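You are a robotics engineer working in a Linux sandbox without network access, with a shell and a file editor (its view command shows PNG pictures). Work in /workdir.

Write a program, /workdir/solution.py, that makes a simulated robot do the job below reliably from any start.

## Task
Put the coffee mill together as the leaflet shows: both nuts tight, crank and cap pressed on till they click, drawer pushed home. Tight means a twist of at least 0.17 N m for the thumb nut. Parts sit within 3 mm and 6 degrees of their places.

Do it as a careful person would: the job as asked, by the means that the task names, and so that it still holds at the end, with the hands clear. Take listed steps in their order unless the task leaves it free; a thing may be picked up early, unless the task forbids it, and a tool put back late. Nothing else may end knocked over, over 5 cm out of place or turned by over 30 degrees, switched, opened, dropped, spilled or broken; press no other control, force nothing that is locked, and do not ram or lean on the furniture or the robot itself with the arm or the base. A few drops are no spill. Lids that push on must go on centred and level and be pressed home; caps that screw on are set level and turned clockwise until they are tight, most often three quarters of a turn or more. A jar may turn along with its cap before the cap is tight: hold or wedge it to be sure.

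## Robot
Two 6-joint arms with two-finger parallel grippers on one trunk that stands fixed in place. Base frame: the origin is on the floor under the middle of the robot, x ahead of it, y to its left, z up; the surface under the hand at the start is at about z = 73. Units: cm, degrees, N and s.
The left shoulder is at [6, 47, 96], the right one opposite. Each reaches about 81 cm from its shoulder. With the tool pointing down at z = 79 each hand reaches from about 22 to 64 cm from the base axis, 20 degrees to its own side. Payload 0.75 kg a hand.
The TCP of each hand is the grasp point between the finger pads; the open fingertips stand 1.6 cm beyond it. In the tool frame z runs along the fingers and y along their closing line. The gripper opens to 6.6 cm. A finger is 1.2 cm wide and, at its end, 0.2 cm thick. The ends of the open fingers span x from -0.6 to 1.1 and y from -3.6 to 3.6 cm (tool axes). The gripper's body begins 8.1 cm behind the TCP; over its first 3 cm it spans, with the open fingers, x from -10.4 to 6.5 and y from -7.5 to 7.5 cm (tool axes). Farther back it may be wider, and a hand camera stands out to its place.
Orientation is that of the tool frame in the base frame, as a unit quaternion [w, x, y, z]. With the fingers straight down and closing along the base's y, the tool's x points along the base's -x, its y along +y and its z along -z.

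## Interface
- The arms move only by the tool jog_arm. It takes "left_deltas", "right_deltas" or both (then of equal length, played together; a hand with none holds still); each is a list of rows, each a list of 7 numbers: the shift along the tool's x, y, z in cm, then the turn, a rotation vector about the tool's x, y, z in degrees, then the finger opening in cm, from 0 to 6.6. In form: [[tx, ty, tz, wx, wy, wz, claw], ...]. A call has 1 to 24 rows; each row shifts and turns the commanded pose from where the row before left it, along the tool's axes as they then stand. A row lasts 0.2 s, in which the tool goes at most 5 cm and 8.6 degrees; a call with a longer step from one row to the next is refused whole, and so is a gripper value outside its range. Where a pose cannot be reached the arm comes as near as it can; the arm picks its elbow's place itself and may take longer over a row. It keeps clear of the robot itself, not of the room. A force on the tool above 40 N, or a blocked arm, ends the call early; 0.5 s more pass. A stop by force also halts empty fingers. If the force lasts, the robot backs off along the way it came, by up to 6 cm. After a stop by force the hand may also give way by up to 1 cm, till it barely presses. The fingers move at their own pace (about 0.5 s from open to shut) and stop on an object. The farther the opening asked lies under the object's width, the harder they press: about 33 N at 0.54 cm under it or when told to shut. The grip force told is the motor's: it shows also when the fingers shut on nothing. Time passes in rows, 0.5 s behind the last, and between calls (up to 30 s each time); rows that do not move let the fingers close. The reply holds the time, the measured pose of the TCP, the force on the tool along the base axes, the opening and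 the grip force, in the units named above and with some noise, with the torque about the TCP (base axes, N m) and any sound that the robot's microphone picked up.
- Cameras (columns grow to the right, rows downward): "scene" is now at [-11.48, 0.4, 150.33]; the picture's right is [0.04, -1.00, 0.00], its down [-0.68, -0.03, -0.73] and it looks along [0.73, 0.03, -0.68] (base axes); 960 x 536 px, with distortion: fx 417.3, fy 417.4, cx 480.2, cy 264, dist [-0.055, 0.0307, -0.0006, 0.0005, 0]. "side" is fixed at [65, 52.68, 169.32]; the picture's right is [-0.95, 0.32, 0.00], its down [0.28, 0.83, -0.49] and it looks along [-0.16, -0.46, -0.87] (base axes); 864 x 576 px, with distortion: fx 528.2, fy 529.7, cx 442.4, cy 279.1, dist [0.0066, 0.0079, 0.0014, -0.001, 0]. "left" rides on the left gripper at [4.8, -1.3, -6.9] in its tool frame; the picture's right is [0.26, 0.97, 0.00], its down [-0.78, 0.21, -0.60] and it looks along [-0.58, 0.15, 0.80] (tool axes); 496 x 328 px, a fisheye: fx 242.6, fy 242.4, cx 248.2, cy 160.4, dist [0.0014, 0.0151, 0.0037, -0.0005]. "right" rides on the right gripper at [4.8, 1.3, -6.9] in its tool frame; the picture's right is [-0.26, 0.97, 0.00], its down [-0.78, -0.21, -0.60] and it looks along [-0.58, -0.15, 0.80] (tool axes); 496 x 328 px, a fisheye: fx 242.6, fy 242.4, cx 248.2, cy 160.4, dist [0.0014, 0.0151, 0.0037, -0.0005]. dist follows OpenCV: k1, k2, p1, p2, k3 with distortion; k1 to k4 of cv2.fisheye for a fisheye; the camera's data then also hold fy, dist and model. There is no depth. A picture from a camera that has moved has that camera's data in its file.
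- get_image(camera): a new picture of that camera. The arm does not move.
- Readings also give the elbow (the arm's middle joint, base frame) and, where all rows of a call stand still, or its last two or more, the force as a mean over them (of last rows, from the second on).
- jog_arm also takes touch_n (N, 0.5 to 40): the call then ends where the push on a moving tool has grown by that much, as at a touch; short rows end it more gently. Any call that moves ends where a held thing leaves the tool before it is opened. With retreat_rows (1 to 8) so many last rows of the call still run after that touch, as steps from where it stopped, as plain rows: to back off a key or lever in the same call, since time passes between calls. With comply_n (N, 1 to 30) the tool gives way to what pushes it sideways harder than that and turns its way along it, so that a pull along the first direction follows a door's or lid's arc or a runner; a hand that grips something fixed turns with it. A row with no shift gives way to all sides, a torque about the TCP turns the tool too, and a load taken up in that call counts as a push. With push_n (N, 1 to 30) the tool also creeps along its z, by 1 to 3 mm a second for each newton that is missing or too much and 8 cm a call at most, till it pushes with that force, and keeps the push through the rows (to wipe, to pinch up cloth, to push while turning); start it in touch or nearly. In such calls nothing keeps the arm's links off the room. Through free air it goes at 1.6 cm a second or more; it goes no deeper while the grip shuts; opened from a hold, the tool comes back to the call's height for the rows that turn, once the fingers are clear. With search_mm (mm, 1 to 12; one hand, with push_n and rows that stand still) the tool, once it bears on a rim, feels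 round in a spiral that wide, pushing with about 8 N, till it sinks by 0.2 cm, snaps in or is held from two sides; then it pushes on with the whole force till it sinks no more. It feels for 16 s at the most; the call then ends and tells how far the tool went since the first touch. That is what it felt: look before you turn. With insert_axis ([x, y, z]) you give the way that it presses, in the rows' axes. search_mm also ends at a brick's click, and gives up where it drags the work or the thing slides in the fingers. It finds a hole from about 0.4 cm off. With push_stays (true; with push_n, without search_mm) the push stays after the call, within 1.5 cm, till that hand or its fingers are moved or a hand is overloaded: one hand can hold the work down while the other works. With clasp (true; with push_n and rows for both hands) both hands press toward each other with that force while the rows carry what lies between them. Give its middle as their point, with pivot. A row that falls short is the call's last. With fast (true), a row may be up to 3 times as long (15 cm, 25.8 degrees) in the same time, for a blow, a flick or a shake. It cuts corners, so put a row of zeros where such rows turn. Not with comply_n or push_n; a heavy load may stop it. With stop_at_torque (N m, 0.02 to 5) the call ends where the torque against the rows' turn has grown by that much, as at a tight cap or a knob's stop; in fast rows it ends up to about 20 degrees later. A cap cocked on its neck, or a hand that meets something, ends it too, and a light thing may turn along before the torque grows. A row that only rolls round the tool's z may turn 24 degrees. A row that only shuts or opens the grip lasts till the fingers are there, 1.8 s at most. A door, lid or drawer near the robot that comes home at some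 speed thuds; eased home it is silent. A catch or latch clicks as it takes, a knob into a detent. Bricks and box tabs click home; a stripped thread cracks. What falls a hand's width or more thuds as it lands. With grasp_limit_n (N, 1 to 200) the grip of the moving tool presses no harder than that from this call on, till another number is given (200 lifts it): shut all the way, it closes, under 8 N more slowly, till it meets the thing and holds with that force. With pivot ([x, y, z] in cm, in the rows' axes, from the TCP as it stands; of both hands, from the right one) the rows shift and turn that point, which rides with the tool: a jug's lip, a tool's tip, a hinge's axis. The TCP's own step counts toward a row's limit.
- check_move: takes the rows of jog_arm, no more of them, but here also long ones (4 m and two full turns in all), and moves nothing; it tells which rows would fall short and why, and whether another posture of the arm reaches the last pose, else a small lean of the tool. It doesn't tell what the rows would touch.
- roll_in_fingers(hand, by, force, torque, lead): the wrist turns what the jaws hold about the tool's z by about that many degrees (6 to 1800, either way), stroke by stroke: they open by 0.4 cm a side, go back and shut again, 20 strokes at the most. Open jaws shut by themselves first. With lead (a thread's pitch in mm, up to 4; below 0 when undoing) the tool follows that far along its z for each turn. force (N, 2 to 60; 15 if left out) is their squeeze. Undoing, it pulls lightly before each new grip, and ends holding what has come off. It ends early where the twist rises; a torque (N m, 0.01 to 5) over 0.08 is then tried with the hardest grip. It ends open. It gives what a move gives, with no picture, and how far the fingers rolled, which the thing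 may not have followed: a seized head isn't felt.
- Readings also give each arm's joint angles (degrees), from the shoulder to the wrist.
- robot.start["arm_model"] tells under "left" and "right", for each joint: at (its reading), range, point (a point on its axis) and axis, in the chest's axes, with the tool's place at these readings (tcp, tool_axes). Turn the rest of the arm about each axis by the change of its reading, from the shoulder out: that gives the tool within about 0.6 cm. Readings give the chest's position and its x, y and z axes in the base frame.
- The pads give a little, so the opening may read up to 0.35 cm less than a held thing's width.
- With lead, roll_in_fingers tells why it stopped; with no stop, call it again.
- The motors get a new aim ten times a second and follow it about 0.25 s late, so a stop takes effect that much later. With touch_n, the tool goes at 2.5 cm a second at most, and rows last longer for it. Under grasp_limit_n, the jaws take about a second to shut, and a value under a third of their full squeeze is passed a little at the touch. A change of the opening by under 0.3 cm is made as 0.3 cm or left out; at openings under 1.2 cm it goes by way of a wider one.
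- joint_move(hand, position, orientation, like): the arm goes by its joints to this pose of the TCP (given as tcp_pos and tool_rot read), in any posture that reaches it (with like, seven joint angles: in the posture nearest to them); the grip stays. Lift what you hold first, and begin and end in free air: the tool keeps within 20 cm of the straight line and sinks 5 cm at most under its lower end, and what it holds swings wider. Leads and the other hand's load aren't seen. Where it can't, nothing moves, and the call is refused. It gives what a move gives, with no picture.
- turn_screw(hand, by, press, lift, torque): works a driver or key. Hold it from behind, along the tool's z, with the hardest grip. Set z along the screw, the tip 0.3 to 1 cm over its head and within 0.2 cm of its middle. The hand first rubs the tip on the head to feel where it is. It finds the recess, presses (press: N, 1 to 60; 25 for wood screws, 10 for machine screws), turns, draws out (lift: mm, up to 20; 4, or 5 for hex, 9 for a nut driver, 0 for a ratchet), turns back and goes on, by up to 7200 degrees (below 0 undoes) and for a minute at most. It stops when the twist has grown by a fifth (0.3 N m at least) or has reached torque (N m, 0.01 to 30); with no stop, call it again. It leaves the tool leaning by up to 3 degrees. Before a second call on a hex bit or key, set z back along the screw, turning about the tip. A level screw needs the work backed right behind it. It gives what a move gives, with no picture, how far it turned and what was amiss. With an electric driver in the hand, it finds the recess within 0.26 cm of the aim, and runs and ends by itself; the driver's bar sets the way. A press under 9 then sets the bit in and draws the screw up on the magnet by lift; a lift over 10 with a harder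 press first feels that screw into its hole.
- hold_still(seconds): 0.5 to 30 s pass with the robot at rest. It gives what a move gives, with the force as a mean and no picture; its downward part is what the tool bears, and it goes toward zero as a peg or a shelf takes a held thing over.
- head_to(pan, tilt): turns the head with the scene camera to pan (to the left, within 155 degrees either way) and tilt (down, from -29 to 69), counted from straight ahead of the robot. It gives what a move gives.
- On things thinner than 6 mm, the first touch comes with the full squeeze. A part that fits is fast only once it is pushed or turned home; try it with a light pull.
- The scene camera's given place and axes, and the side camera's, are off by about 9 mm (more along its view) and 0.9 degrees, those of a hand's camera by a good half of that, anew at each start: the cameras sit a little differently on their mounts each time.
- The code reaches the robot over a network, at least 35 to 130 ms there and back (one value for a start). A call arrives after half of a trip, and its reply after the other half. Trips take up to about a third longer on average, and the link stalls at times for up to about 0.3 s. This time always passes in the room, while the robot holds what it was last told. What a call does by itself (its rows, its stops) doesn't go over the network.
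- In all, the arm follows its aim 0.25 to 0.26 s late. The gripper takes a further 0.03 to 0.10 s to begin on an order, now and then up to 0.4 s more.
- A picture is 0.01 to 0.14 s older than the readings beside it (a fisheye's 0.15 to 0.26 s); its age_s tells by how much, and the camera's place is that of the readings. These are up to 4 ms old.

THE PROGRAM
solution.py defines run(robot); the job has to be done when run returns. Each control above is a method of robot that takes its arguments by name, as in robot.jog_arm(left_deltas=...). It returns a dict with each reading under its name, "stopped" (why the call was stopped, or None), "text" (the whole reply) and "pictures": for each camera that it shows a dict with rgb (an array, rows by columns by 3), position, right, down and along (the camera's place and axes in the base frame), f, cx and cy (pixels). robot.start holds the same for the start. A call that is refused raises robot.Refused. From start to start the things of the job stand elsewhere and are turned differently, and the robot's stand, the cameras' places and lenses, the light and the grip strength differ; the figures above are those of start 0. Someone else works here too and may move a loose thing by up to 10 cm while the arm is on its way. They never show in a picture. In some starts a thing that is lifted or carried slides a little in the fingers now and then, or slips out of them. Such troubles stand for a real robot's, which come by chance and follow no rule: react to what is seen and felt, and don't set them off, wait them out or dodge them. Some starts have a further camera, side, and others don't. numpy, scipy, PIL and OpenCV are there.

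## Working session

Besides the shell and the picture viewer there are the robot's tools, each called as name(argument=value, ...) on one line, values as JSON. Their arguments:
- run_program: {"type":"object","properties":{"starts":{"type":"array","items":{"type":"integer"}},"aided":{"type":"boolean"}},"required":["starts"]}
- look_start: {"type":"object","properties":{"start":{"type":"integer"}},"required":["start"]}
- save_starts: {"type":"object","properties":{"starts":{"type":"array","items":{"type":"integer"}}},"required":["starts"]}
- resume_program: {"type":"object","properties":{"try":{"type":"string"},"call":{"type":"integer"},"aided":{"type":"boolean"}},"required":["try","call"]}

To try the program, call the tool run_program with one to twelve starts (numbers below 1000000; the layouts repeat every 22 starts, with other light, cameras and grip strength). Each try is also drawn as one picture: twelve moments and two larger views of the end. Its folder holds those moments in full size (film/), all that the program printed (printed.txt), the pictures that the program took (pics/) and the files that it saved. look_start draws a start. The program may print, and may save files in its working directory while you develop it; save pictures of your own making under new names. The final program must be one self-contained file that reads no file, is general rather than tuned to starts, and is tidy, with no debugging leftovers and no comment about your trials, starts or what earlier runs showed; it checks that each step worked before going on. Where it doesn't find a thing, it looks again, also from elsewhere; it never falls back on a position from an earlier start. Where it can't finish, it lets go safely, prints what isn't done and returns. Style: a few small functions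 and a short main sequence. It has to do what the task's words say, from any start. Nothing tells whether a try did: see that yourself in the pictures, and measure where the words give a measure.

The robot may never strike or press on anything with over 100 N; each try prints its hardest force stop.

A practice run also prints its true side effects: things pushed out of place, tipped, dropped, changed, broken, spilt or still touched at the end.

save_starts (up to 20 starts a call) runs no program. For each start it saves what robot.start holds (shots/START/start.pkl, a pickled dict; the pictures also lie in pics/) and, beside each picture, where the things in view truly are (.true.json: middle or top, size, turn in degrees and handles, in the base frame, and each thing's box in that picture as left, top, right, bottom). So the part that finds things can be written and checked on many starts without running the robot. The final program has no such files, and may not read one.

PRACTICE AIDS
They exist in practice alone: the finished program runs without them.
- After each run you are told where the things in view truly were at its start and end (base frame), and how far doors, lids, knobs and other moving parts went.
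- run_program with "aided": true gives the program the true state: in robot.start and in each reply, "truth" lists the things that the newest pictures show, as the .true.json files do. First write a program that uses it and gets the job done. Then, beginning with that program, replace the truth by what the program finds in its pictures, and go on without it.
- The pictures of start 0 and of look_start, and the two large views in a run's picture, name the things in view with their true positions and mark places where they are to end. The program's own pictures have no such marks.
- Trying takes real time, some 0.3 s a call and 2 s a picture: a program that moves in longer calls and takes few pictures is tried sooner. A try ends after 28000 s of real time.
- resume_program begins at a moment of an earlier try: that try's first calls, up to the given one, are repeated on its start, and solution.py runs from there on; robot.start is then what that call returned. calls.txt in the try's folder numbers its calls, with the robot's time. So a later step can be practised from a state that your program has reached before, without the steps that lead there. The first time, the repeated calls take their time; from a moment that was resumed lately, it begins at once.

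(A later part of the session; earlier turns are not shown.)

```bash
cd /workdir; sed -n 420,560p src/g_job.py; cat src/f_find.py
```

```text
def stroke(arm, hands, claw, force):
    """Swings the hand through these poses with this claw, and back with open fingers. Returns the twist that it read."""
    off = arm.position() - place(hands[0])
    if norm(off) > 0.25:
        arm.ease(hands[0], way=np.sign(off[2]) * Z, tolerance=0.15)
    if norm(arm.position() - place(hands[0])) > 0.6:
        raise Trouble("the hand cannot get at the thumb nut")
    arm.follow(arm.joints_for(hands[1:]), 20, claw, force)
    if not (claw or is_holding(arm, 2.4)):
        raise Trouble("the fingers lost hold of the thumb nut")
    twist = arm.torque[2]
    arm.follow(arm.joints_for(hands[-2::-1]), 20, NUT_OPENING)
    return twist


def turn_until_tight(bench, arm, nut, grasps):
    """Turns the nut, five strokes at a time, until the twist shows it tight or the fingers only slip round it.

    The first five, with open fingers, show what twist the arm reads by itself.
    """
    heights, twists = [], []
    for _ in range(2 * 360 // (SWING_STEP * (len(grasps) - 1))):
        track(bench, [bench.snap(arm)])
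        if nut.support < 0.3:
            raise Trouble("the thumb nut is not on its stud")
        heights.append(np.clip(to_go(bench, nut)[0], -0.2, NUT.proud))
        nut.seat = shift(heights[-1] * Z) @ nut.goal
        hands = arm.corrected(bench.mill.world() @ nut.seat) @ grasps
        claw, force = (0, -5 * Z * (heights[-1] > 0.5)) if twists else (NUT_OPENING, 0 * Z)
        twists.append(np.median([stroke(arm, hands, claw, force) for _ in range(5)]))
        stalled = len(heights) > 4 and heights[-4] - heights[-1] < 0.03
        if heights[-1] < 0.25 and (stalled or twists[-1] - twists[0] > TIGHT):
            return
    raise Trouble("the thumb nut did not come tight")


def screw_down(bench, nut):
    """Tightens the nut with one hand while the other presses the box onto the board."""
    for arm in bench.arms:
        bench.park(arm)
    arm, grasps, hold = share_work(bench, nut)
    holder, first = bench.other(arm), bench.mill.world() @ nut.seat @ grasps[0]
    holder.grip(0)
    bench.travel(holder, holder.joints_for(shift(4 * Z) @ hold))
    holder.move_straight(shift(Z) @ hold)
    holder.ease(shift(-0.8 * Z) @ hold, give=0.5)
    holder.follow([holder.q], force=-22 * Z)
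    arm.grip(NUT_OPENING)
    bench.travel(arm, arm.joints_for(shift(4 * Z) @ first))
    arm.move_straight(shift(1.5 * Z) @ first)
    turn_until_tight(bench, arm, nut, grasps)
    for hand in (arm, holder):
        hand.relax()
        hand.withdraw(4 * Z)


NUT_OPENING, SWING_STEP = 3.4, 8
TIGHT = 0.22                                  # N m, with a margin for the errors of the reading
FINISH = {NUT: screw_down, CRANK: press_home, CAP: press_home, DRAWER: push_home}


# ---------------------------------------------------------------- the job


def recover(bench):
    """Takes both hands clear; what one of them still holds is set down on the table."""
    for arm in bench.arms:
        arm.claim = []
        arm.relax()
        if arm.load and is_holding(arm, arm.width):
            lift(bench, arm)
            continue
        if arm.load:
            let_go(arm)
        if bench.room(arm, arm.q[None])[0] < 1.5:
            arm.grip(arm.gap + 0.8 * (arm.claw == 0))
            arm.withdraw(2 * Z - 2.5 * axis_z(arm.hand.anchor))
    for arm in sorted(bench.arms, key=lambda arm: arm.load is not None):
        if arm.load:
            set_down(bench, arm, bench.stopovers(arm.load, [rest for rest in arm.load.kind.rests if rest[2, 2] > -0.5]))
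        bench.park(arm)


def assemble(bench, part):
    """Builds the part in, unless it sits from an earlier attempt, and screws, presses or pushes it home."""
    if part.seat is not None:
        overview(bench)
        sits(bench, part, look_closely(bench, part))
    if part.seat is None:
        build_in(bench, part)
    if part.kind in FINISH:
        FINISH[part.kind](bench, part)
    part.pose = part.seat = part.goal


def persist(bench, step, *arguments):
    """Does a step; where it goes wrong, clears up and begins it anew."""
    for attempt in range(10):
        try:
            if attempt:
                recover(bench)
            return step(bench, *arguments)
        except (Trouble, bench.robot.Refused) as trouble:
            print(f"Setback: {trouble}.")
    raise Trouble("too many setbacks")


def run(robot):
    bench, done = Bench(robot), 0
    try:
        persist(bench, get_ready)
        persist(bench, survey)
        for done, part in enumerate(bench.parts):
            persist(bench, assemble, part)
        done += 1
        persist(bench, put_back)
        print("The mill is put together.")
    except Trouble:
        print(f"Stopped. Not done: {', '.join(part.kind.name for part in bench.parts[done:]) or 'putting the box back'}.")
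        with contextlib.suppress(Trouble):
            persist(bench, recover)


# ---------------------------------------------------------------- finding the parts

PAINTS = {"": ((-0.3, 0, 0), (0.6, 0.25, 0.25)),                # mean and spread of the tones, against the board's
          "board": ((-0.03, 0, 0), (0.17, 0.04, 0.047)), "table": ((-0.06, -0.24, -0.29), (0.22, 0.06, 0.05)),
          "brass": ((-0.41, 0.1, 0.55), (0.3, 0.1, 0.2)), "iron": ((-0.8, -0.07, -0.22), (0.3, 0.08, 0.12)),
          "red": ((-0.86, 0.55, 0.2), (0.36, 0.2, 0.11)), "walnut": ((-0.73, 0.1, 0.04), (0.3, 0.08, 0.1)),
          "wood": ((-0.28, 0.04, 0.03), (0.28, 0.06, 0.08)), "steel": ((-0.23, -0.05, -0.15), (0.33, 0.1, 0.14))}
MEANS, SPREADS = np.float32(list(PAINTS.values())).transpose(1, 0, 2)
WORST = np.float32([-0.15 if paint in ("wood", "steel") else -1 for paint in PAINTS])    # these two may look like the ground
SLANTS = np.radians(np.arange(0, 180, 22.5, dtype=np.float32))
DIRECTIONS = unit(np.array([v for v in itertools.product(range(-2, 3), repeat=3) if max(np.abs(v)) == 2]))
EDGE_POINTS, FACE_POINTS = 36, 24
SURVEY_VIEWS = [((-12, 32, 0), 40, 70, 34), ((6, 34, 0), 10, 65, 34), ((8, 10, 0), 70, 65, 32), ((-14, 8, 0), 50, 70, 34)]


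def paints_of(*bodies):
    return np.array([list(PAINTS).index(solid.paint) for body in bodies for solid in body.shape.solids])


def evenly(mask, count):
    found = np.flatnonzero(mask)
    return found[((np.arange(count) + 0.5) * len(found) / count).astype(int)]


@functools.cache
def templates(kind):
    """The part as seen from each of DIRECTIONS: points on its edges, next to those and on its faces; paints; length; area."""
    rows, shape, step = [], kind.shape, kind.shape.radius / 14
    grid = np.mgrid[-14:15, -14:15].reshape(2, -1).T * step
    for direction in DIRECTIONS:
        eye = shape.middle + 25 * direction + 0.01
        points, tangents, shown = shape.edges(eye, step)
        shown[shown] = shape.hits(eye, points[shown] - eye).min(0) > 0.995
        rays = shape.middle - eye + grid @ np.linalg.svd(direction[None])[2][1:]
        hits = shape.hits(eye, rays)
        met = hits.min(0) < np.inf
        edge, face = evenly(shown, EDGE_POINTS), evenly(met, FACE_POINTS)
        rows.append((np.r_[points[edge], points[edge] + 0.1 * tangents[edge], eye + rays[face] * hits.min(0)[face, None]],
                     paints_of(kind)[hits.argmin(0)[face]], shown.sum() * step, met.sum() * step ** 2))
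    return [np.array(column) for column in zip(*rows)]


def paint_odds(colour, expected):
    """For each pixel and paint, from -1 to 1: whether that paint explains the pixel better than the expected one."""
    ground = np.isin(expected, (1, 2))
    colour = colour - (np.median((colour - MEANS[expected])[ground], 0) if ground.any() else 0)
    odds = -3 * np.log1p((((colour[:, :, None] - MEANS) / SPREADS) ** 2).sum(-1) / 3) - np.log(SPREADS).sum(1)
    rival = np.maximum(np.take_along_axis(odds, expected[..., None], 2), odds.max(2, keepdims=True) - 3)
    return np.maximum(np.tanh((odds - rival) / 2), WORST)


def edge_odds(colour):
    """For each pixel and slant, from 0 to 1: how clearly an edge runs there."""
    across, down = [cv2.Sobel(colour, -1, *order, scale=0.125) for order in ((1, 0), (0, 1))]
    a, b, c = (across ** 2).sum(-1), (across * down).sum(-1), (down ** 2).sum(-1)
    clarity = (a + c) / (0.5 * (a + c + cv2.dilate(a + c, np.ones((3, 3)))) + 0.035 ** 2)
    return clarity[..., None] * (0.5 + 0.5 * np.cos(2 * SLANTS - np.arctan2(-2 * b, c - a)[..., None])) ** 5


class Clues:
    """The edges and paints in a view that the known bodies do not explain."""

    def __init__(self, view, known):
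        grid, colour = np.stack(np.meshgrid(*[np.arange(0.5, n, 2) for n in view.size]), -1), tones(view.rgb)
        self.view, self.rays, self.depth = view, view.rays(grid), 999.0 * view.covers(grid)
        expected = np.zeros(self.depth.shape, int)
        for body in known:
            for paint, depth in zip(paints_of(body), self.depths(body)):
                self.depth, expected = np.minimum(depth, self.depth), np.where(depth < self.depth, paint, expected)
        fresh = np.float32(expected > 0)
        for body in [body for body in known if body.shape is not SURROUNDS and paints_of(body).any()]:
            column, row = ((view.project(carry(body.world(), view.outline(body, 2)[0])) + 0.5) // 2).astype(int).T
            fresh[row, column] = 0
        fresh = cv2.erode(fresh, np.ones((3, 3)))[..., None]
        paints = paint_odds(cv2.resize(colour, grid.shape[1::-1], interpolation=cv2.INTER_AREA), expected)
        self.paints = np.float16(paints * (0.3 + 0.7 * fresh))
        fresh = cv2.resize(fresh, colour.shape[1::-1])[..., None]
        edges = edge_odds(colour) * fresh
        self.edges = {blur: np.float16(cv2.dilate(edges, np.ones((blur, blur))) - 0.3 * fresh) for blur in (3, 5)}

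    def depths(self, body):
        T = body.world()
        return body.shape.hits(carry(inv(T), self.view.eye()), self.rays @ T[:3, :3]).reshape(-1, *self.depth.shape)

    def explain(self, body):
        """Takes what shows this body out of account."""
        covered = np.uint8(self.depths(body).min(0) < self.depth + 1)
        self.depth[cv2.dilate(covered, np.ones((3, 3))) > 0] = 0

    def cells(self, points):
        """The pixels of points, their rows and columns, and whether they show."""
        pixels = self.view.project(points)
        column, row = np.moveaxis(np.clip(pixels + 0.5, 0, self.view.size - 1).astype(int), -1, 0)
        return pixels, row, column, norm(points - self.view.eye(), axis=-1) < self.depth[row // 2, column // 2] + 0.7

    def weigh(self, kind, poses, blur=3):
        """For each pose of a part: how much speaks for it here, and how much could."""
        middles, found = carry(poses, kind.shape.middle[None])[:, 0], np.zeros((2, len(poses)))
        live = self.view.covers(self.view.project(middles), -10)
        poses, rays = poses[live], self.view.eye() - middles[live]
        which = ((rays[:, None] @ poses[:, :3, :3])[:, 0] @ DIRECTIONS.T).argmax(1)
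        points, paints, length, area = [column[which] for column in templates(kind)]
        pixels, row, column, shown = self.cells(carry(poses, points))
        edge, ahead, face = slice(EDGE_POINTS), slice(EDGE_POINTS, 2 * EDGE_POINTS), slice(2 * EDGE_POINTS, None)
        slant = np.rint(bearing(pixels[:, ahead] - pixels[:, edge]) / 22.5).astype(int) % 8
        edges = self.edges[blur][row[:, edge], column[:, edge], slant] * shown[:, edge]
        faces = self.paints[row[:, face] // 2, column[:, face] // 2, paints] * shown[:, face]
        found[:, live] = (length * edges.mean(1) + area * faces.mean(1),
                          0.7 * length * shown[:, edge].mean(1) + area * shown[:, face].mean(1))
        return found


def merit(clues, kind, poses, blur=3):
    batches = np.array_split(poses, len(poses) // 1000 + 1)
    score, most = np.hstack([sum(clue.weigh(kind, batch, blur) for clue in clues) for batch in batches])
    return score / (most + 1) ** 0.5


def likeness(clues, part):
    """The share of the possible evidence that the clues give for the part; below 0 where they speak against it."""
    score, most = sum(clue.weigh(part.kind, part.world()[None])[:, 0] for clue in clues)
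    return score / (most + 5)


def ground(bench, points):
    """The height of the table, the board or the box under points of the board's frame."""
    x, y, (box_x, box_y, _) = points[..., 0], points[..., 1], np.float32(place(bench.mill.pose))
    on_board = (x > BOARD_X[0]) & (x < BOARD_X[1]) & (y > BOARD_Y[0]) & (y < BOARD_Y[1])
    return np.where(np.maximum(np.abs(x - box_x), np.abs(y - box_y)) < 5.5, BOX_TOP, np.where(on_board, BOARD_TOP, TABLE))


def settle(bench, kind, guesses):
    """Poses for rows of x, y, yaw, rest and two leans: the part lies on what is under it, or leans on the board's rim."""
    x, y, yaw, rest, lean, heel = guesses.T
    beyond = np.array([x - BOARD_X[1], y - BOARD_Y[1], BOARD_X[0] - x, BOARD_Y[0] - y])
    rim = np.array([Y, -X, -Y, X])[beyond.argmax(0)]
    leaning = (lean > 0) & (beyond.max(0) > -2) & (beyond.max(0) < kind.shape.radius)
    poses = turn(leaning[:, None] * (lean[:, None] * rim + heel[:, None] * np.cross(Z, rim)))
    poses = shift(np.c_[x, y, 0 * x]) @ poses @ spin(Z, yaw) @ np.array(kind.rests)[rest.astype(int)] @ shift(-kind.shape.middle)
    skin = carry(np.float32(poses), np.float32(kind.skin))
    return bench.board.pose @ shift(np.outer((ground(bench, skin) - skin[..., 2]).max(1), Z)) @ poses


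def suspects(bench, kind, clues):
    """Places in the board's frame, drawn by how much the views show there that may be a part of this kind."""
    spots = np.mgrid[-30:20:0.6, -50:50:0.6, 0.7:1].reshape(3, -1).T
    spots[:, 2] += ground(bench, spots)
    votes, count = 0, 0.5
    for clue in clues:
        _, row, column, shown = clue.cells(carry(bench.board.pose, spots))
        votes += shown * (clue.edges[5][row, column].max(1) + 0.5 * clue.paints[row // 2, column // 2][:, paints_of(kind)].max(1))
        count += shown
    weights = np.maximum(votes / count - 0.15, 1e-4)
    return bench.random.choice(spots[:, :2], int(1500 * kind.shape.radius), p=weights / weights.sum())


def recognise(bench, kind, clues, spots):
    """The likeliest poses of a part of this kind with its middle near one of the spots, the best first."""
    draw, count = bench.random, len(spots)
    guesses = np.c_[spots, draw.uniform(0, 360, count), draw.integers(len(kind.rests), size=count),
                    draw.uniform(-45, 45, count) / max(1, kind.shape.radius / 3), draw.normal(0, 5, count)]
    guesses = guesses[np.argsort(-merit(clues, kind, settle(bench, kind, guesses), 5))]
    guesses = guesses[np.sort(np.unique(guesses[:, :4] // [3, 3, 60, 1], axis=0, return_index=True)[1])]
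    for blur, keep, step in ((5, 60, 0.5), (5, 36, 0.35), (5, 24, 0.3), (3, 18, 0.2), (3, 14, 0.15), (3, 12, 0.1)):
        changes = draw.normal(0, step, (30, 6)) * [1, 1, 50 / kind.shape.radius, 0, 20, 20] * np.sign(np.arange(30))[:, None]
        trials = guesses[:keep, None] + changes
        merits = merit(clues, kind, settle(bench, kind, trials.reshape(-1, 6)), blur).reshape(len(trials), -1)
        guesses = trials[np.arange(len(trials)), merits.argmax(1)][np.argsort(-merits.max(1))]
    return settle(bench, kind, guesses)


def gather(bench, views, unknown):
    """The clues in these views, in which the unknown parts hide nothing."""
    for view in views:
        view.screens = [body for body in view.screens if body not in unknown]
    return [Clues(view, view.screens + bench.furniture) for view in views]


def place_parts(bench, clues, parts):
    """Gives each part the pose that the clues speak for most; the surest part first takes its clues from the others."""
    def search(part):
        poses = np.r_[recognise(bench, part.kind, clues, suspects(bench, part.kind, clues))[:1], part.pose[None]]
        merits = merit(clues, part.kind, poses)
        part.pose = poses[merits.argmax()]
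        return merits.max()

    offers = {part: search(part) for part in parts}
    while offers:
        part = max(offers, key=offers.get)
        if merit(clues, part.kind, part.pose[None])[0] < offers[part] - 0.3:
            offers[part] = search(part)
            continue
        del offers[part]
        for clue in clues:
            clue.explain(part)


def survey(bench):
    """Looks the whole bench over, with the head and with both hands, and finds all loose parts."""
    views = []
    with bench.keeping_high():
        for arm in bench.arms:
            bench.park(bench.other(arm))
            arm.grip(WIDE_OPEN)
            for point, azimuth, elevation, distance in SURVEY_VIEWS:
                views += bench.look_from_side(arm, point, azimuth + bench.random.uniform(-15, 15), elevation, distance)
        views.append(overview(bench))
    for view in views[:-1]:
        fit([(view, bench.mill), (view, bench.board)], (4, 3, 2))
    place_parts(bench, gather(bench, views, bench.loose()), bench.loose())


def follow_mill(bench, view):
    """Sees in the head's view where the board and the box have slid to."""
    board, mill, box = bench.board, bench.mill, bench.mill.world()
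    fit([(view, board.loosen((1, 1, 0.01, 0.01, 0.01, 1)))], (6, 4, 3, 2))
    board.loosen(None)
    mill.pose = start = inv(board.pose) @ box
    middle, guesses = carry(box, 5 * Z), []
    for yaw in range(-24, 25, 6):
        mill.pose = start @ spin(Z, yaw)
        pixels, score = slide(view, [mill], 45)
        guesses.append((score, inv(board.pose) @ shift(view.point_at(view.project(middle) + pixels, middle[2]) - middle) @ mill.world()))
    guesses.sort(key=lambda guess: -guess[0])
    mill.pose = start
    best_fit([(view, mill.loosen((9, 9, 0.01, 0.01, 0.01, 20)))], mill, [start] + [pose for _, pose in guesses[:3]], (6, 4, 3, 2))
    mill.loosen(None)


def overview(bench):
    """The head's view of the bench, with both hands out of the way. The first one corrects the head's camera."""
    for arm in bench.arms:
        bench.park(arm)
    view = scene_view(bench)
    if bench.head is None:
        register(view, view.camera, [bench.mill, bench.board], 30)
        bench.head = view.camera.loosen(None)
    view.camera, view.screens = bench.head, view.screens + bench.seated()
    follow_mill(bench, view)
    return view


def look_closely(bench, part):
    """Views of the part from two sides."""
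    arm = min(bench.arms, key=lambda arm: norm(arm.shoulder - part.centre()))
    arm.grip(WIDE_OPEN)
    toward, views = bearing(part.centre() - arm.shoulder) + bench.random.uniform(-10, 10), []
    for aside, elevation in ((-40, 55), (40, 50)):
        views += bench.look(arm, part.centre(), toward + aside, elevation, 11 + part.shape.radius)
    if not views:
        raise Trouble(f"no camera can get near the {part.kind.name}")
    return views


def identify(bench, part, views):
    """Fits the part's likeliest poses near its last one to the views and keeps the best. Returns whether that is good."""
    clues, kind, results = gather(bench, views, [part]), part.kind, []
    spots = carry(inv(bench.board.pose), part.centre())[:2] + bench.random.normal(0, 0.6, (int(600 * kind.shape.radius), 2))
    for pose in [*recognise(bench, kind, clues, spots), part.pose]:
        if pose is part.pose or all(norm(turn_of(pose @ kind.turns @ inv(other)), axis=1).min() > 12 for _, other in results):
            trial = Part(kind, pose).loosen((0.5, 8))
            results.append((fit([(view, trial) for view in views], (7, 5, 4, 3, 2, 2)) + likeness(clues, trial), trial.pose))
    part.pose, part.views = max(results, key=lambda result: result[0])[1], views
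    fair = 0.38 if WORST[paints_of(kind)].max() > -1 else 0.5
    good = fit([(view, part.loosen((0.3, 4))) for view in views], (3, 2, 2)) > fair and likeness(clues, part) > fair - 0.23
    skin = carry(inv(bench.board.pose) @ part.pose, kind.skin)
    afloat = (skin[:, 2] - ground(bench, skin)).min()
    part.pose = shift(-afloat * Z * (abs(afloat) < 0.6)) @ part.pose
    return good


def locate(bench, part):
    """Finds out just how the part lies; looks the bench over anew where anything is not where it was."""
    for attempt in range(4):
        clues = gather(bench, [overview(bench)], bench.loose())
        if attempt or any(likeness(clues, other) < -0.1 for other in bench.loose()):
            survey(bench)
        with contextlib.suppress(Trouble):
            if identify(bench, part, look_closely(bench, part)):
                return
    raise Trouble(f"the {part.kind.name} was not found")
```

```bash
cd /workdir; cat src/b_parts.py src/c_vision.py
```

```text
# ---------------------------------------------------------------- the mill and its parts

TABLE, BOARD_TOP, BOX_TOP, STUD_TOP, SPINDLE_TOP = -1.5, 0.0, 7.6, 9.33, 17.6   # heights in the mill's frame
BOARD_X, BOARD_Y = (-14, 12), (-35, 35)
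STUDS = [(-4.44, 4.44), (4.44, -4.44)]
FINGERTIP = 1.6

BOARD = Shape(block("board", BOARD_X, BOARD_Y, (TABLE, BOARD_TOP)))
BOX = Shape(block("walnut", (-6.4, 6.4), (-6.4, 6.4), (0, 0.95)),
            *[block("walnut", (-5.6, 5.6), (2.92 * side, 5.6 * side), (0.95, 4.6)) for side in (1, -1)],
            block("walnut", (-5.6, 5.6), (-5.6, 5.6), (4.6, 6.88)),
            block("brass", (-5.62, -5.1), (-3.05, 3.05), (5.14, 6.51)),
            block("walnut", (-5.98, 5.98), (-5.98, 5.98), (6.88, BOX_TOP)),
            Lathe("iron", [(1.35, 0), (2.09, 0), (2.09, 0.72), (1.5, 0.72), (1.35, 0.57)], shift(BOX_TOP * Z)),
            *[Lathe("steel", [(0, 0), (0.29, 0), (0.29, 1.65), (0.21, 1.73), (0, 1.73)], shift([*at, BOX_TOP])) for at in STUDS])


class Kind:
    """A sort of part; its frame has the origin under the middle of the end that goes in first.

    seats: where it goes, in the mill's frame. gates: distances from there, along `way`, at which it must be lined up.
    turns: turns that leave it as it was. rests: turns in which it lies on a flat top.
    pinches: (point, closing line, width, fit for seating) of the ways to hold it.
    proud: how far it stands out of its seat until it is screwed or pushed home.
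    """

    def __init__(self, name, shape, seats, gates, turns, rests, pinches, depths=(0.45, 0.9), way=Z, proud=0.0):
        self.name, self.shape, self.seats, self.gates, self.way, self.proud = name, shape, seats, gates, way, proud
        self.turns, self.rests, self.skin = turns, rests, shape.edges(99 * Z + X, 0.4 * shape.radius)[0]
        grasps = [(shift(point) @ line @ spin(Y, lean) @ shift(Z * (depth - FINGERTIP)), width, seating, depth)
                  for point, line, width, seating in pinches for depth in depths for lean in LEANS]
        self.grasps, self.widths, self.seating, self.depths = map(np.array, zip(*grasps))


LEANS = np.arange(0, 360, 6)
ROUND, HALF, NONE = spin(Z, np.arange(0, 360, 12)), spin(Z, np.array([0, 180])), spin(Z, np.array([0]))
UP, SIDE, DOWN = spin(X, np.array([0, 90, 180]))
ACROSS, ENDWISE = UP, SIDE                                                      # closing lines: along a part's y or z

SPINDLE = Kind("burr spindle", Shape(
    Lathe("iron", [(0, 0), (1.29, 0), (1.29, 0.79), (0.68, 2.62), (0, 2.62)]),
    Lathe("steel", [(0, 2.62), (0.49, 2.62), (0.49, 7.78), (0.34, 7.78), (0.34, 9.96), (0, 9.96)])),
    [shift(BOX_TOP * Z)], [0.72], ROUND, [UP, spin(X, 95.9)], [(5.2 * Z, ACROSS, 1.0, True)], (1.2,))
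RING = Kind("burr ring", Shape(
    Lathe("iron", [(1.46, 0), (2.1, 0), (2.1, 1.57), (1.71, 1.57), (1.4, 1.28)])),
    [shift(8.32 * Z)], [9.28, 1.8], ROUND, [UP, SIDE, DOWN], [(z * Z, ACROSS, 4.1, True) for z in (0.8, 1.1)])
HOPPER = Kind("bean hopper", Shape(
    Lathe("red", [(2.24, 0), (2.61, 0), (2.66, 2), (2.79, 3.2), (2.91, 5.39), (2.64, 5.39), (2.5, 3.2), (2.2, 2)]),
    *[block("red", (2.45 * side, 7.3 * side), (-0.97, 0.97), (0, 0.31)) for side in (1, -1)],
    *[Lathe("red", [(0.33, 0), (0.35, 0), (0.35, 0.315), (0.33, 0.315)], shift(6.28 * side * X)) for side in (1, -1)]),
    [shift(BOX_TOP * Z) @ spin(Z, -45)], [10, 2.27, 1.73], HALF, [UP, spin(X, 86.5), spin(X, -86.5), DOWN],
    [(4.3 * Z, spin(Z, line), 5.68, True) for line in range(0, 180, 15)], (0.9,))
NUT = Kind("thumb nut", Shape(
    Lathe("brass", [(0.32, 0), (0.63, 0), (0.63, 0.43), (1.235, 0.43), (1.235, 1.55), (0.32, 1.55)])),
    [shift([*at, 8.02]) for at in STUDS], [1.31], ROUND, [UP, SIDE, DOWN],
    [(z * Z, ACROSS, 2.4, True) for z in (0.7, 1.0, 1.2)] + [(0.78 * Z, ENDWISE, 1.55, False)], proud=0.6)
LID = Kind("hopper lid", Shape(
    Lathe("brass", [(0.53, 0), (2.4, 0), (2.4, 0.56), (2.9, 0.56), (2.91, 1.51), (1.0, 1.72), (0.53, 1.72)])),
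    [shift(12.4 * Z)], [5.2, 3.0], ROUND, [UP, SIDE, DOWN], [(z * Z, ACROSS, 5.6, True) for z in (0.95, 1.2)])
COLLAR = Kind("setting collar", Shape(
    Lathe("iron", [(0.65, 0), (1.585, 0), (1.585, 1.18), (0.65, 1.18), (0.5, 1.03), (0.5, 0.15)])),
    [shift(14.12 * Z)], [3.48, 1.28], np.concatenate([ROUND, ROUND @ shift(1.18 * Z) @ DOWN]), [UP, SIDE],
    [(z * Z, ACROSS, 3.1, True) for z in (0.6, 0.85)] + [(0.59 * Z, ENDWISE, 1.18, False)])
CRANK = Kind("mill crank", Shape(
    Lathe("steel", [(0.4, 0), (1.0, 0), (1.0, 1.22), (0.4, 1.22)]),
    block("steel", (0.75, 8.1), (-0.59, 0.59), (0.01, 0.4)),
    Lathe("wood", [(0, 0.4), (0.68, 0.4), (1.19, 1.35), (1.19, 2.42), (1.0, 3.24), (0, 3.24)], shift(7.35 * X))),
    [shift(15.38 * Z) @ spin(Z, -90)], [2.22], NONE, [UP, spin(X, 85), spin(X, -85), DOWN @ spin(Y, 14)],
    [(Z, spin(Z, line), 2.04, True) for line in range(-45, 46, 15)]
    + [((7.35, 0, 1.95), spin(Z, line), 2.42, False) for line in range(0, 180, 30)] + [((7.35, 0, 1.62), ENDWISE, 3.24, False)],
    proud=0.2)
CAP = Kind("spindle cap", Shape(
    Lathe("brass", [(0.36, 0), (0.88, 0), (0.89, 1.05), (0.81, 1.52), (0.42, 1.8), (0, 1.8), (0, 1), (0.36, 1)])),
    [shift(16.6 * Z)], [1.0], ROUND, [UP, SIDE, DOWN],
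    [(z * Z, ACROSS, 1.8, True) for z in (0.7, 0.95)] + [(0.9 * Z, ENDWISE, 1.8, False)], proud=0.2)
DRAWER = Kind("grounds drawer", Shape(
    block("walnut", (-3.3, 3.3), (-9.09, -8.57), (0, 3.9)),
    *[block("wood", (2.46 * side, 2.8 * side), (-8.57, 0), (0, 3.41)) for side in (1, -1)],
    *[block("wood", (-2.46, 2.46), ys, (0, 3.41)) for ys in ((-8.57, -8.23), (-0.34, 0))],
    block("wood", (-2.46, 2.46), (-8.23, -0.34), (0, 0.34)),
    Lathe("brass", [(0, 0), (0.36, 0), (0.36, 0.98), (0.77, 0.98), (0.77, 2.06), (0.62, 2.21), (0, 2.21)], shift([0, -9.09, 2.06]) @ spin(X, 90))),
    [shift([2.97, 0, 0.95]) @ spin(Z, -90)], [8.57], NONE, [UP],
    [((0, -10.67, 2.06), spin(Z, -90), 1.54, True), ((0, -4.57, 2.6), spin(Z, -90), 5.6, False)], (0.9,), -X, proud=4.2)

STEPS = [(SPINDLE, 0), (RING, 0), (HOPPER, 0), (NUT, 0), (NUT, 1), (LID, 0), (COLLAR, 0), (CRANK, 0), (CAP, 0), (DRAWER, 0)]


# ---------------------------------------------------------------- fitting shapes to pictures


class Body:
    """A pose, perhaps with a shape and riding on a parent. fit may move it by about `slack` (6 spreads)."""

    def __init__(self, shape, pose, slack=None, parent=None):
        self.shape, self.pose, self.parent = shape, pose, parent
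        self.loosen(slack)

    def loosen(self, slack):
        self.anchor, self.slack = self.pose, None if slack is None else np.repeat(np.array(slack, float), 6 // len(slack))
        return self

    def chain(self):
        return [self] + (self.parent.chain() if self.parent else [])

    def world(self):
        return self.parent.world() @ self.pose if self.parent else self.pose


def tones(rgb):
    """Brightness, redness and yellowness, on a scale on which light and shade shift only the first."""
    return np.log(rgb + 25) @ np.float32([[0.35, 1.0, 0.5], [0.45, -1.0, 0.5], [0.2, 0, -1.0]])


def camera_pose(picture):
    T = shift(picture["position"])
    T[:3, :3] = Rotation.from_matrix(np.stack([picture[k] for k in ("right", "down", "along")], 1)).as_matrix()
    return T


class View:
    """A picture, the body of the camera that took it and the bodies that may hide others in it."""

    def __init__(self, picture, camera, screens=()):
        self.picture, self.camera, self.screens = picture, camera, list(screens)
        self.f, self.fisheye = picture["f"], picture["model"] == "fisheye"
        self.rgb = cv2.GaussianBlur(picture["rgb"].astype(np.float32), (0, 0), 0.7)
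        self.size = np.array(self.rgb.shape[1::-1])

    def eye(self):
        return place(self.camera.world())

    def project(self, points):
        x, y, z = np.moveaxis(carry(inv(self.camera.world()), points), -1, 0)
        k, p = self.picture["dist"], self.picture
        if self.fisheye:
            r = np.hypot(x, y) + 1e-9
            theta = np.arctan2(r, z)
            scale = theta * np.polyval([*k[3::-1], 1], np.minimum(theta, 1.5) ** 2) / r
            u, v = x * scale, y * scale
        else:
            x, y = x / np.maximum(z, 1), y / np.maximum(z, 1)
            r2 = x * x + y * y
            scale = np.polyval([k[4], k[1], k[0], 1], r2)
            u = x * scale + 2 * k[2] * x * y + k[3] * (r2 + 2 * x * x)
            v = y * scale + 2 * k[3] * x * y + k[2] * (r2 + 2 * y * y)
        return np.stack([p["f"] * u + p["cx"], p["fy"] * v + p["cy"]], -1)

    def rays(self, pixels):
        p = self.picture
        matrix = np.array([[p["f"], 0, p["cx"]], [0, p["fy"], p["cy"]], [0, 0, 1]])
        undistort = cv2.fisheye.undistortPoints if self.fisheye else cv2.undistortPoints
        flat = undistort(np.reshape(pixels, (-1, 1, 2)).astype(float), matrix, np.array(p["dist"], float))[:, 0]
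        return unit(np.c_[flat, np.ones(len(flat))]) @ self.camera.world()[:3, :3].T

    def point_at(self, pixel, height):
        """The point at this height that shows at this pixel."""
        ray = self.rays(pixel)[0]
        return self.eye() + ray * (height - self.eye()[2]) / min(ray[2], -0.05)

    def covers(self, pixels, margin=4):
        inside = ((pixels > margin) & (pixels < self.size - 1 - margin)).all(-1)
        return inside & (norm(pixels - self.size / 2, axis=-1) < 258 - margin) if self.fisheye else inside

    def sample(self, image, pixels):
        rows = pixels.reshape(len(pixels), -1, 2).astype(np.float32)
        found = cv2.remap(image, rows, None, cv2.INTER_LINEAR, borderMode=cv2.BORDER_REPLICATE)
        return found.reshape(pixels.shape[:-1] + image.shape[2:])

    def unhidden(self, points, bodies):
        rays, clear = points - self.eye(), np.ones(len(points), bool)
        limit = 1 - 0.12 / norm(rays, axis=1)
        for body in bodies:
            T = body.world()
            clear &= body.shape.hits(carry(inv(T), self.eye()), rays @ T[:3, :3]).min(0) > limit
        return clear

    def outline(self, body, spacing=4):
        """The body's edge points that this view should show, with their tangents, in the body's frame."""
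        T = body.world()
        eye = carry(inv(T), self.eye())
        points, tangents, ok = body.shape.edges(eye, spacing * max(8, norm(eye - body.shape.middle)) / self.f)
        ok &= self.covers(self.project(carry(T, points)))
        points, tangents = points[ok], tangents[ok]
        ok = self.unhidden(carry(T, points), {body, *self.screens})
        return points[ok], tangents[ok]

    def trace(self, body, points, tangents):
        """Pixels and unit normals of edge points."""
        pixels = self.project(carry(body.world(), points))
        along = unit(self.project(carry(body.world(), points + 0.01 * tangents)) - pixels)
        return pixels, along[:, ::-1] * [1, -1]

    def contrast(self, pixels, normals, reach):
        """Offsets along the normals in half pixels, and how sharply the tones and the plain values change there."""
        offsets = np.arange(-2 * reach - 2, 2 * reach + 3) / 2
        line = pixels[:, None] + offsets[:, None] * normals[:, None]
        rgb = sum(self.sample(self.rgb, line + s * normals[:, None, ::-1] * [1, -1]) for s in (-1.3, 0, 1.3)) / 3
        return offsets[2:-2], *[norm(c[:, 3:-1] - c[:, 1:-3], axis=2) * self.covers(line[:, 2:-2], 2) for c in (tones(rgb), rgb)]

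    def nearest_edges(self, pixels, normals, reach):
        """How far along its normal each pixel's best edge lies, and how clear that edge is (0 to 1)."""
        offsets, change, plain = self.contrast(pixels, normals, reach)
        left, mid, right, change = plain[:, :-2], plain[:, 1:-1], plain[:, 2:], change[:, 1:-1]
        clarity = np.where((mid > left) & (mid >= right), change ** 2 / (change ** 2 + 0.04 ** 2), 0)
        best = (clarity * change ** 0.25 * np.exp(-(offsets[1:-1] / reach) ** 2)).argmax(1)[:, None]
        left, mid, right, clarity = [np.take_along_axis(a, best, 1)[:, 0] for a in (left, mid, right, clarity)]
        return offsets[1 + best[:, 0]] + 0.25 * np.clip((right - left) / (2 * mid - left - right + 1e-6), -1, 1), clarity


def edge_rows(view, body, points, tangents, free, reach):
    """Derivatives, offsets and clarity of one body's edge points in one view."""
    pixels, normals = view.trace(body, points, tangents)
    offsets, clarity = view.nearest_edges(pixels, normals, reach)
    points = carry(body.world(), points)
    slope = ((view.project(points + 0.01 * np.eye(3)[:, None]) - pixels) * normals).sum(-1).T / 0.01
    rows = np.zeros((len(points), len(free), 6))
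    for i, node in enumerate(free):
        sign = (node in body.chain()) - (node in view.camera.chain())
        if sign:
            axes = node.parent.world()[:3, :3] if node.parent else np.eye(3)
            rows[:, i] = sign * np.hstack([slope @ axes, np.radians(np.cross(points - place(node.world()), slope)) @ axes])
    return rows.reshape(len(points), -1), offsets, clarity


def fit(sightings, reaches=(8, 6, 4, 3, 2, 2)):
    """Moves all loose bodies and cameras of the (view, body) pairs until the bodies' edges lie on the pictures' edges.

    Each body gets `support`, the share of its edge `points` that were found; each loose one `spread`, its covariance.
    """
    sightings = list(sightings)
    free = list(dict.fromkeys(n for v, b in sightings for n in b.chain() + v.camera.chain() if n.slack is not None))
    prior = np.ravel([n.slack for n in free]) ** -2.0
    marks = {body: [] for _, body in sightings}
    for turn_no, reach in enumerate(reaches):
        if turn_no % 2 == 0:
            outlines = [o for o in [(v, b, *v.outline(b)) for v, b in sightings] if len(o[2])]
        if not outlines:
            break
        found = [edge_rows(*o, free, reach) for o in outlines]
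        rows, offsets, clarity = [np.concatenate(column) for column in zip(*found)]
        clarity = clarity * np.concatenate([np.full(len(o[2]), min(1, 120 / len(o[2]))) for o in outlines])
        pull = prior * np.concatenate([difference(n.anchor, n.pose) for n in free])
        step = np.zeros(len(prior))
        for scale in (reach, reach / 2, reach / 4, reach / 4):
            weighted = rows.T * (clarity / (1 + ((offsets - rows @ step) / scale) ** 2) / (0.5 * reach) ** 2)
            information = weighted @ rows + np.diag(prior)
            step = np.linalg.solve(information, weighted @ offsets + pull)
        for i, node in enumerate(free):
            node.pose = nudge(node.pose, step[6 * i:6 * i + 6])
            node.spread = inv(information)[6 * i:6 * i + 6, 6 * i:6 * i + 6]
    for k, outline in enumerate(outlines):
        rows, offsets, clarity = found[k]
        marks[outline[1]].extend(clarity * np.exp(-(offsets - rows @ step) ** 2))
    for body, mark in marks.items():
        body.points, body.support = len(mark), sum(mark) / (len(mark) + 8)
    return sum(map(sum, marks.values())) / (sum(map(len, marks.values())) + 8)


def slide(view, bodies, reach):
    """The shift in pixels that lays the bodies' outline best on the picture's edges, and the mean clarity there."""
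    traces = [view.trace(b, *view.outline(b, 6)) for b in bodies]
    pixels, normals = [np.concatenate(column) for column in zip(*traces)]
    if not len(pixels):
        return np.zeros(2), 0.0
    offsets, change, _ = view.contrast(pixels, normals, int(1.5 * reach) + 1)
    clarity = cv2.GaussianBlur(change ** 2 / (change ** 2 + 0.06 ** 2), (9, 1), 0)
    grid = np.mgrid[-reach:reach + 1, -reach:reach + 1].reshape(2, -1).T
    score = np.take_along_axis(clarity, np.rint(2 * (normals @ grid.T - offsets[0])).astype(int), 1).mean(0)
    best = (score * (1 - 0.1 * (grid ** 2).sum(1) / reach ** 2)).argmax()
    return grid[best], score[best]
```

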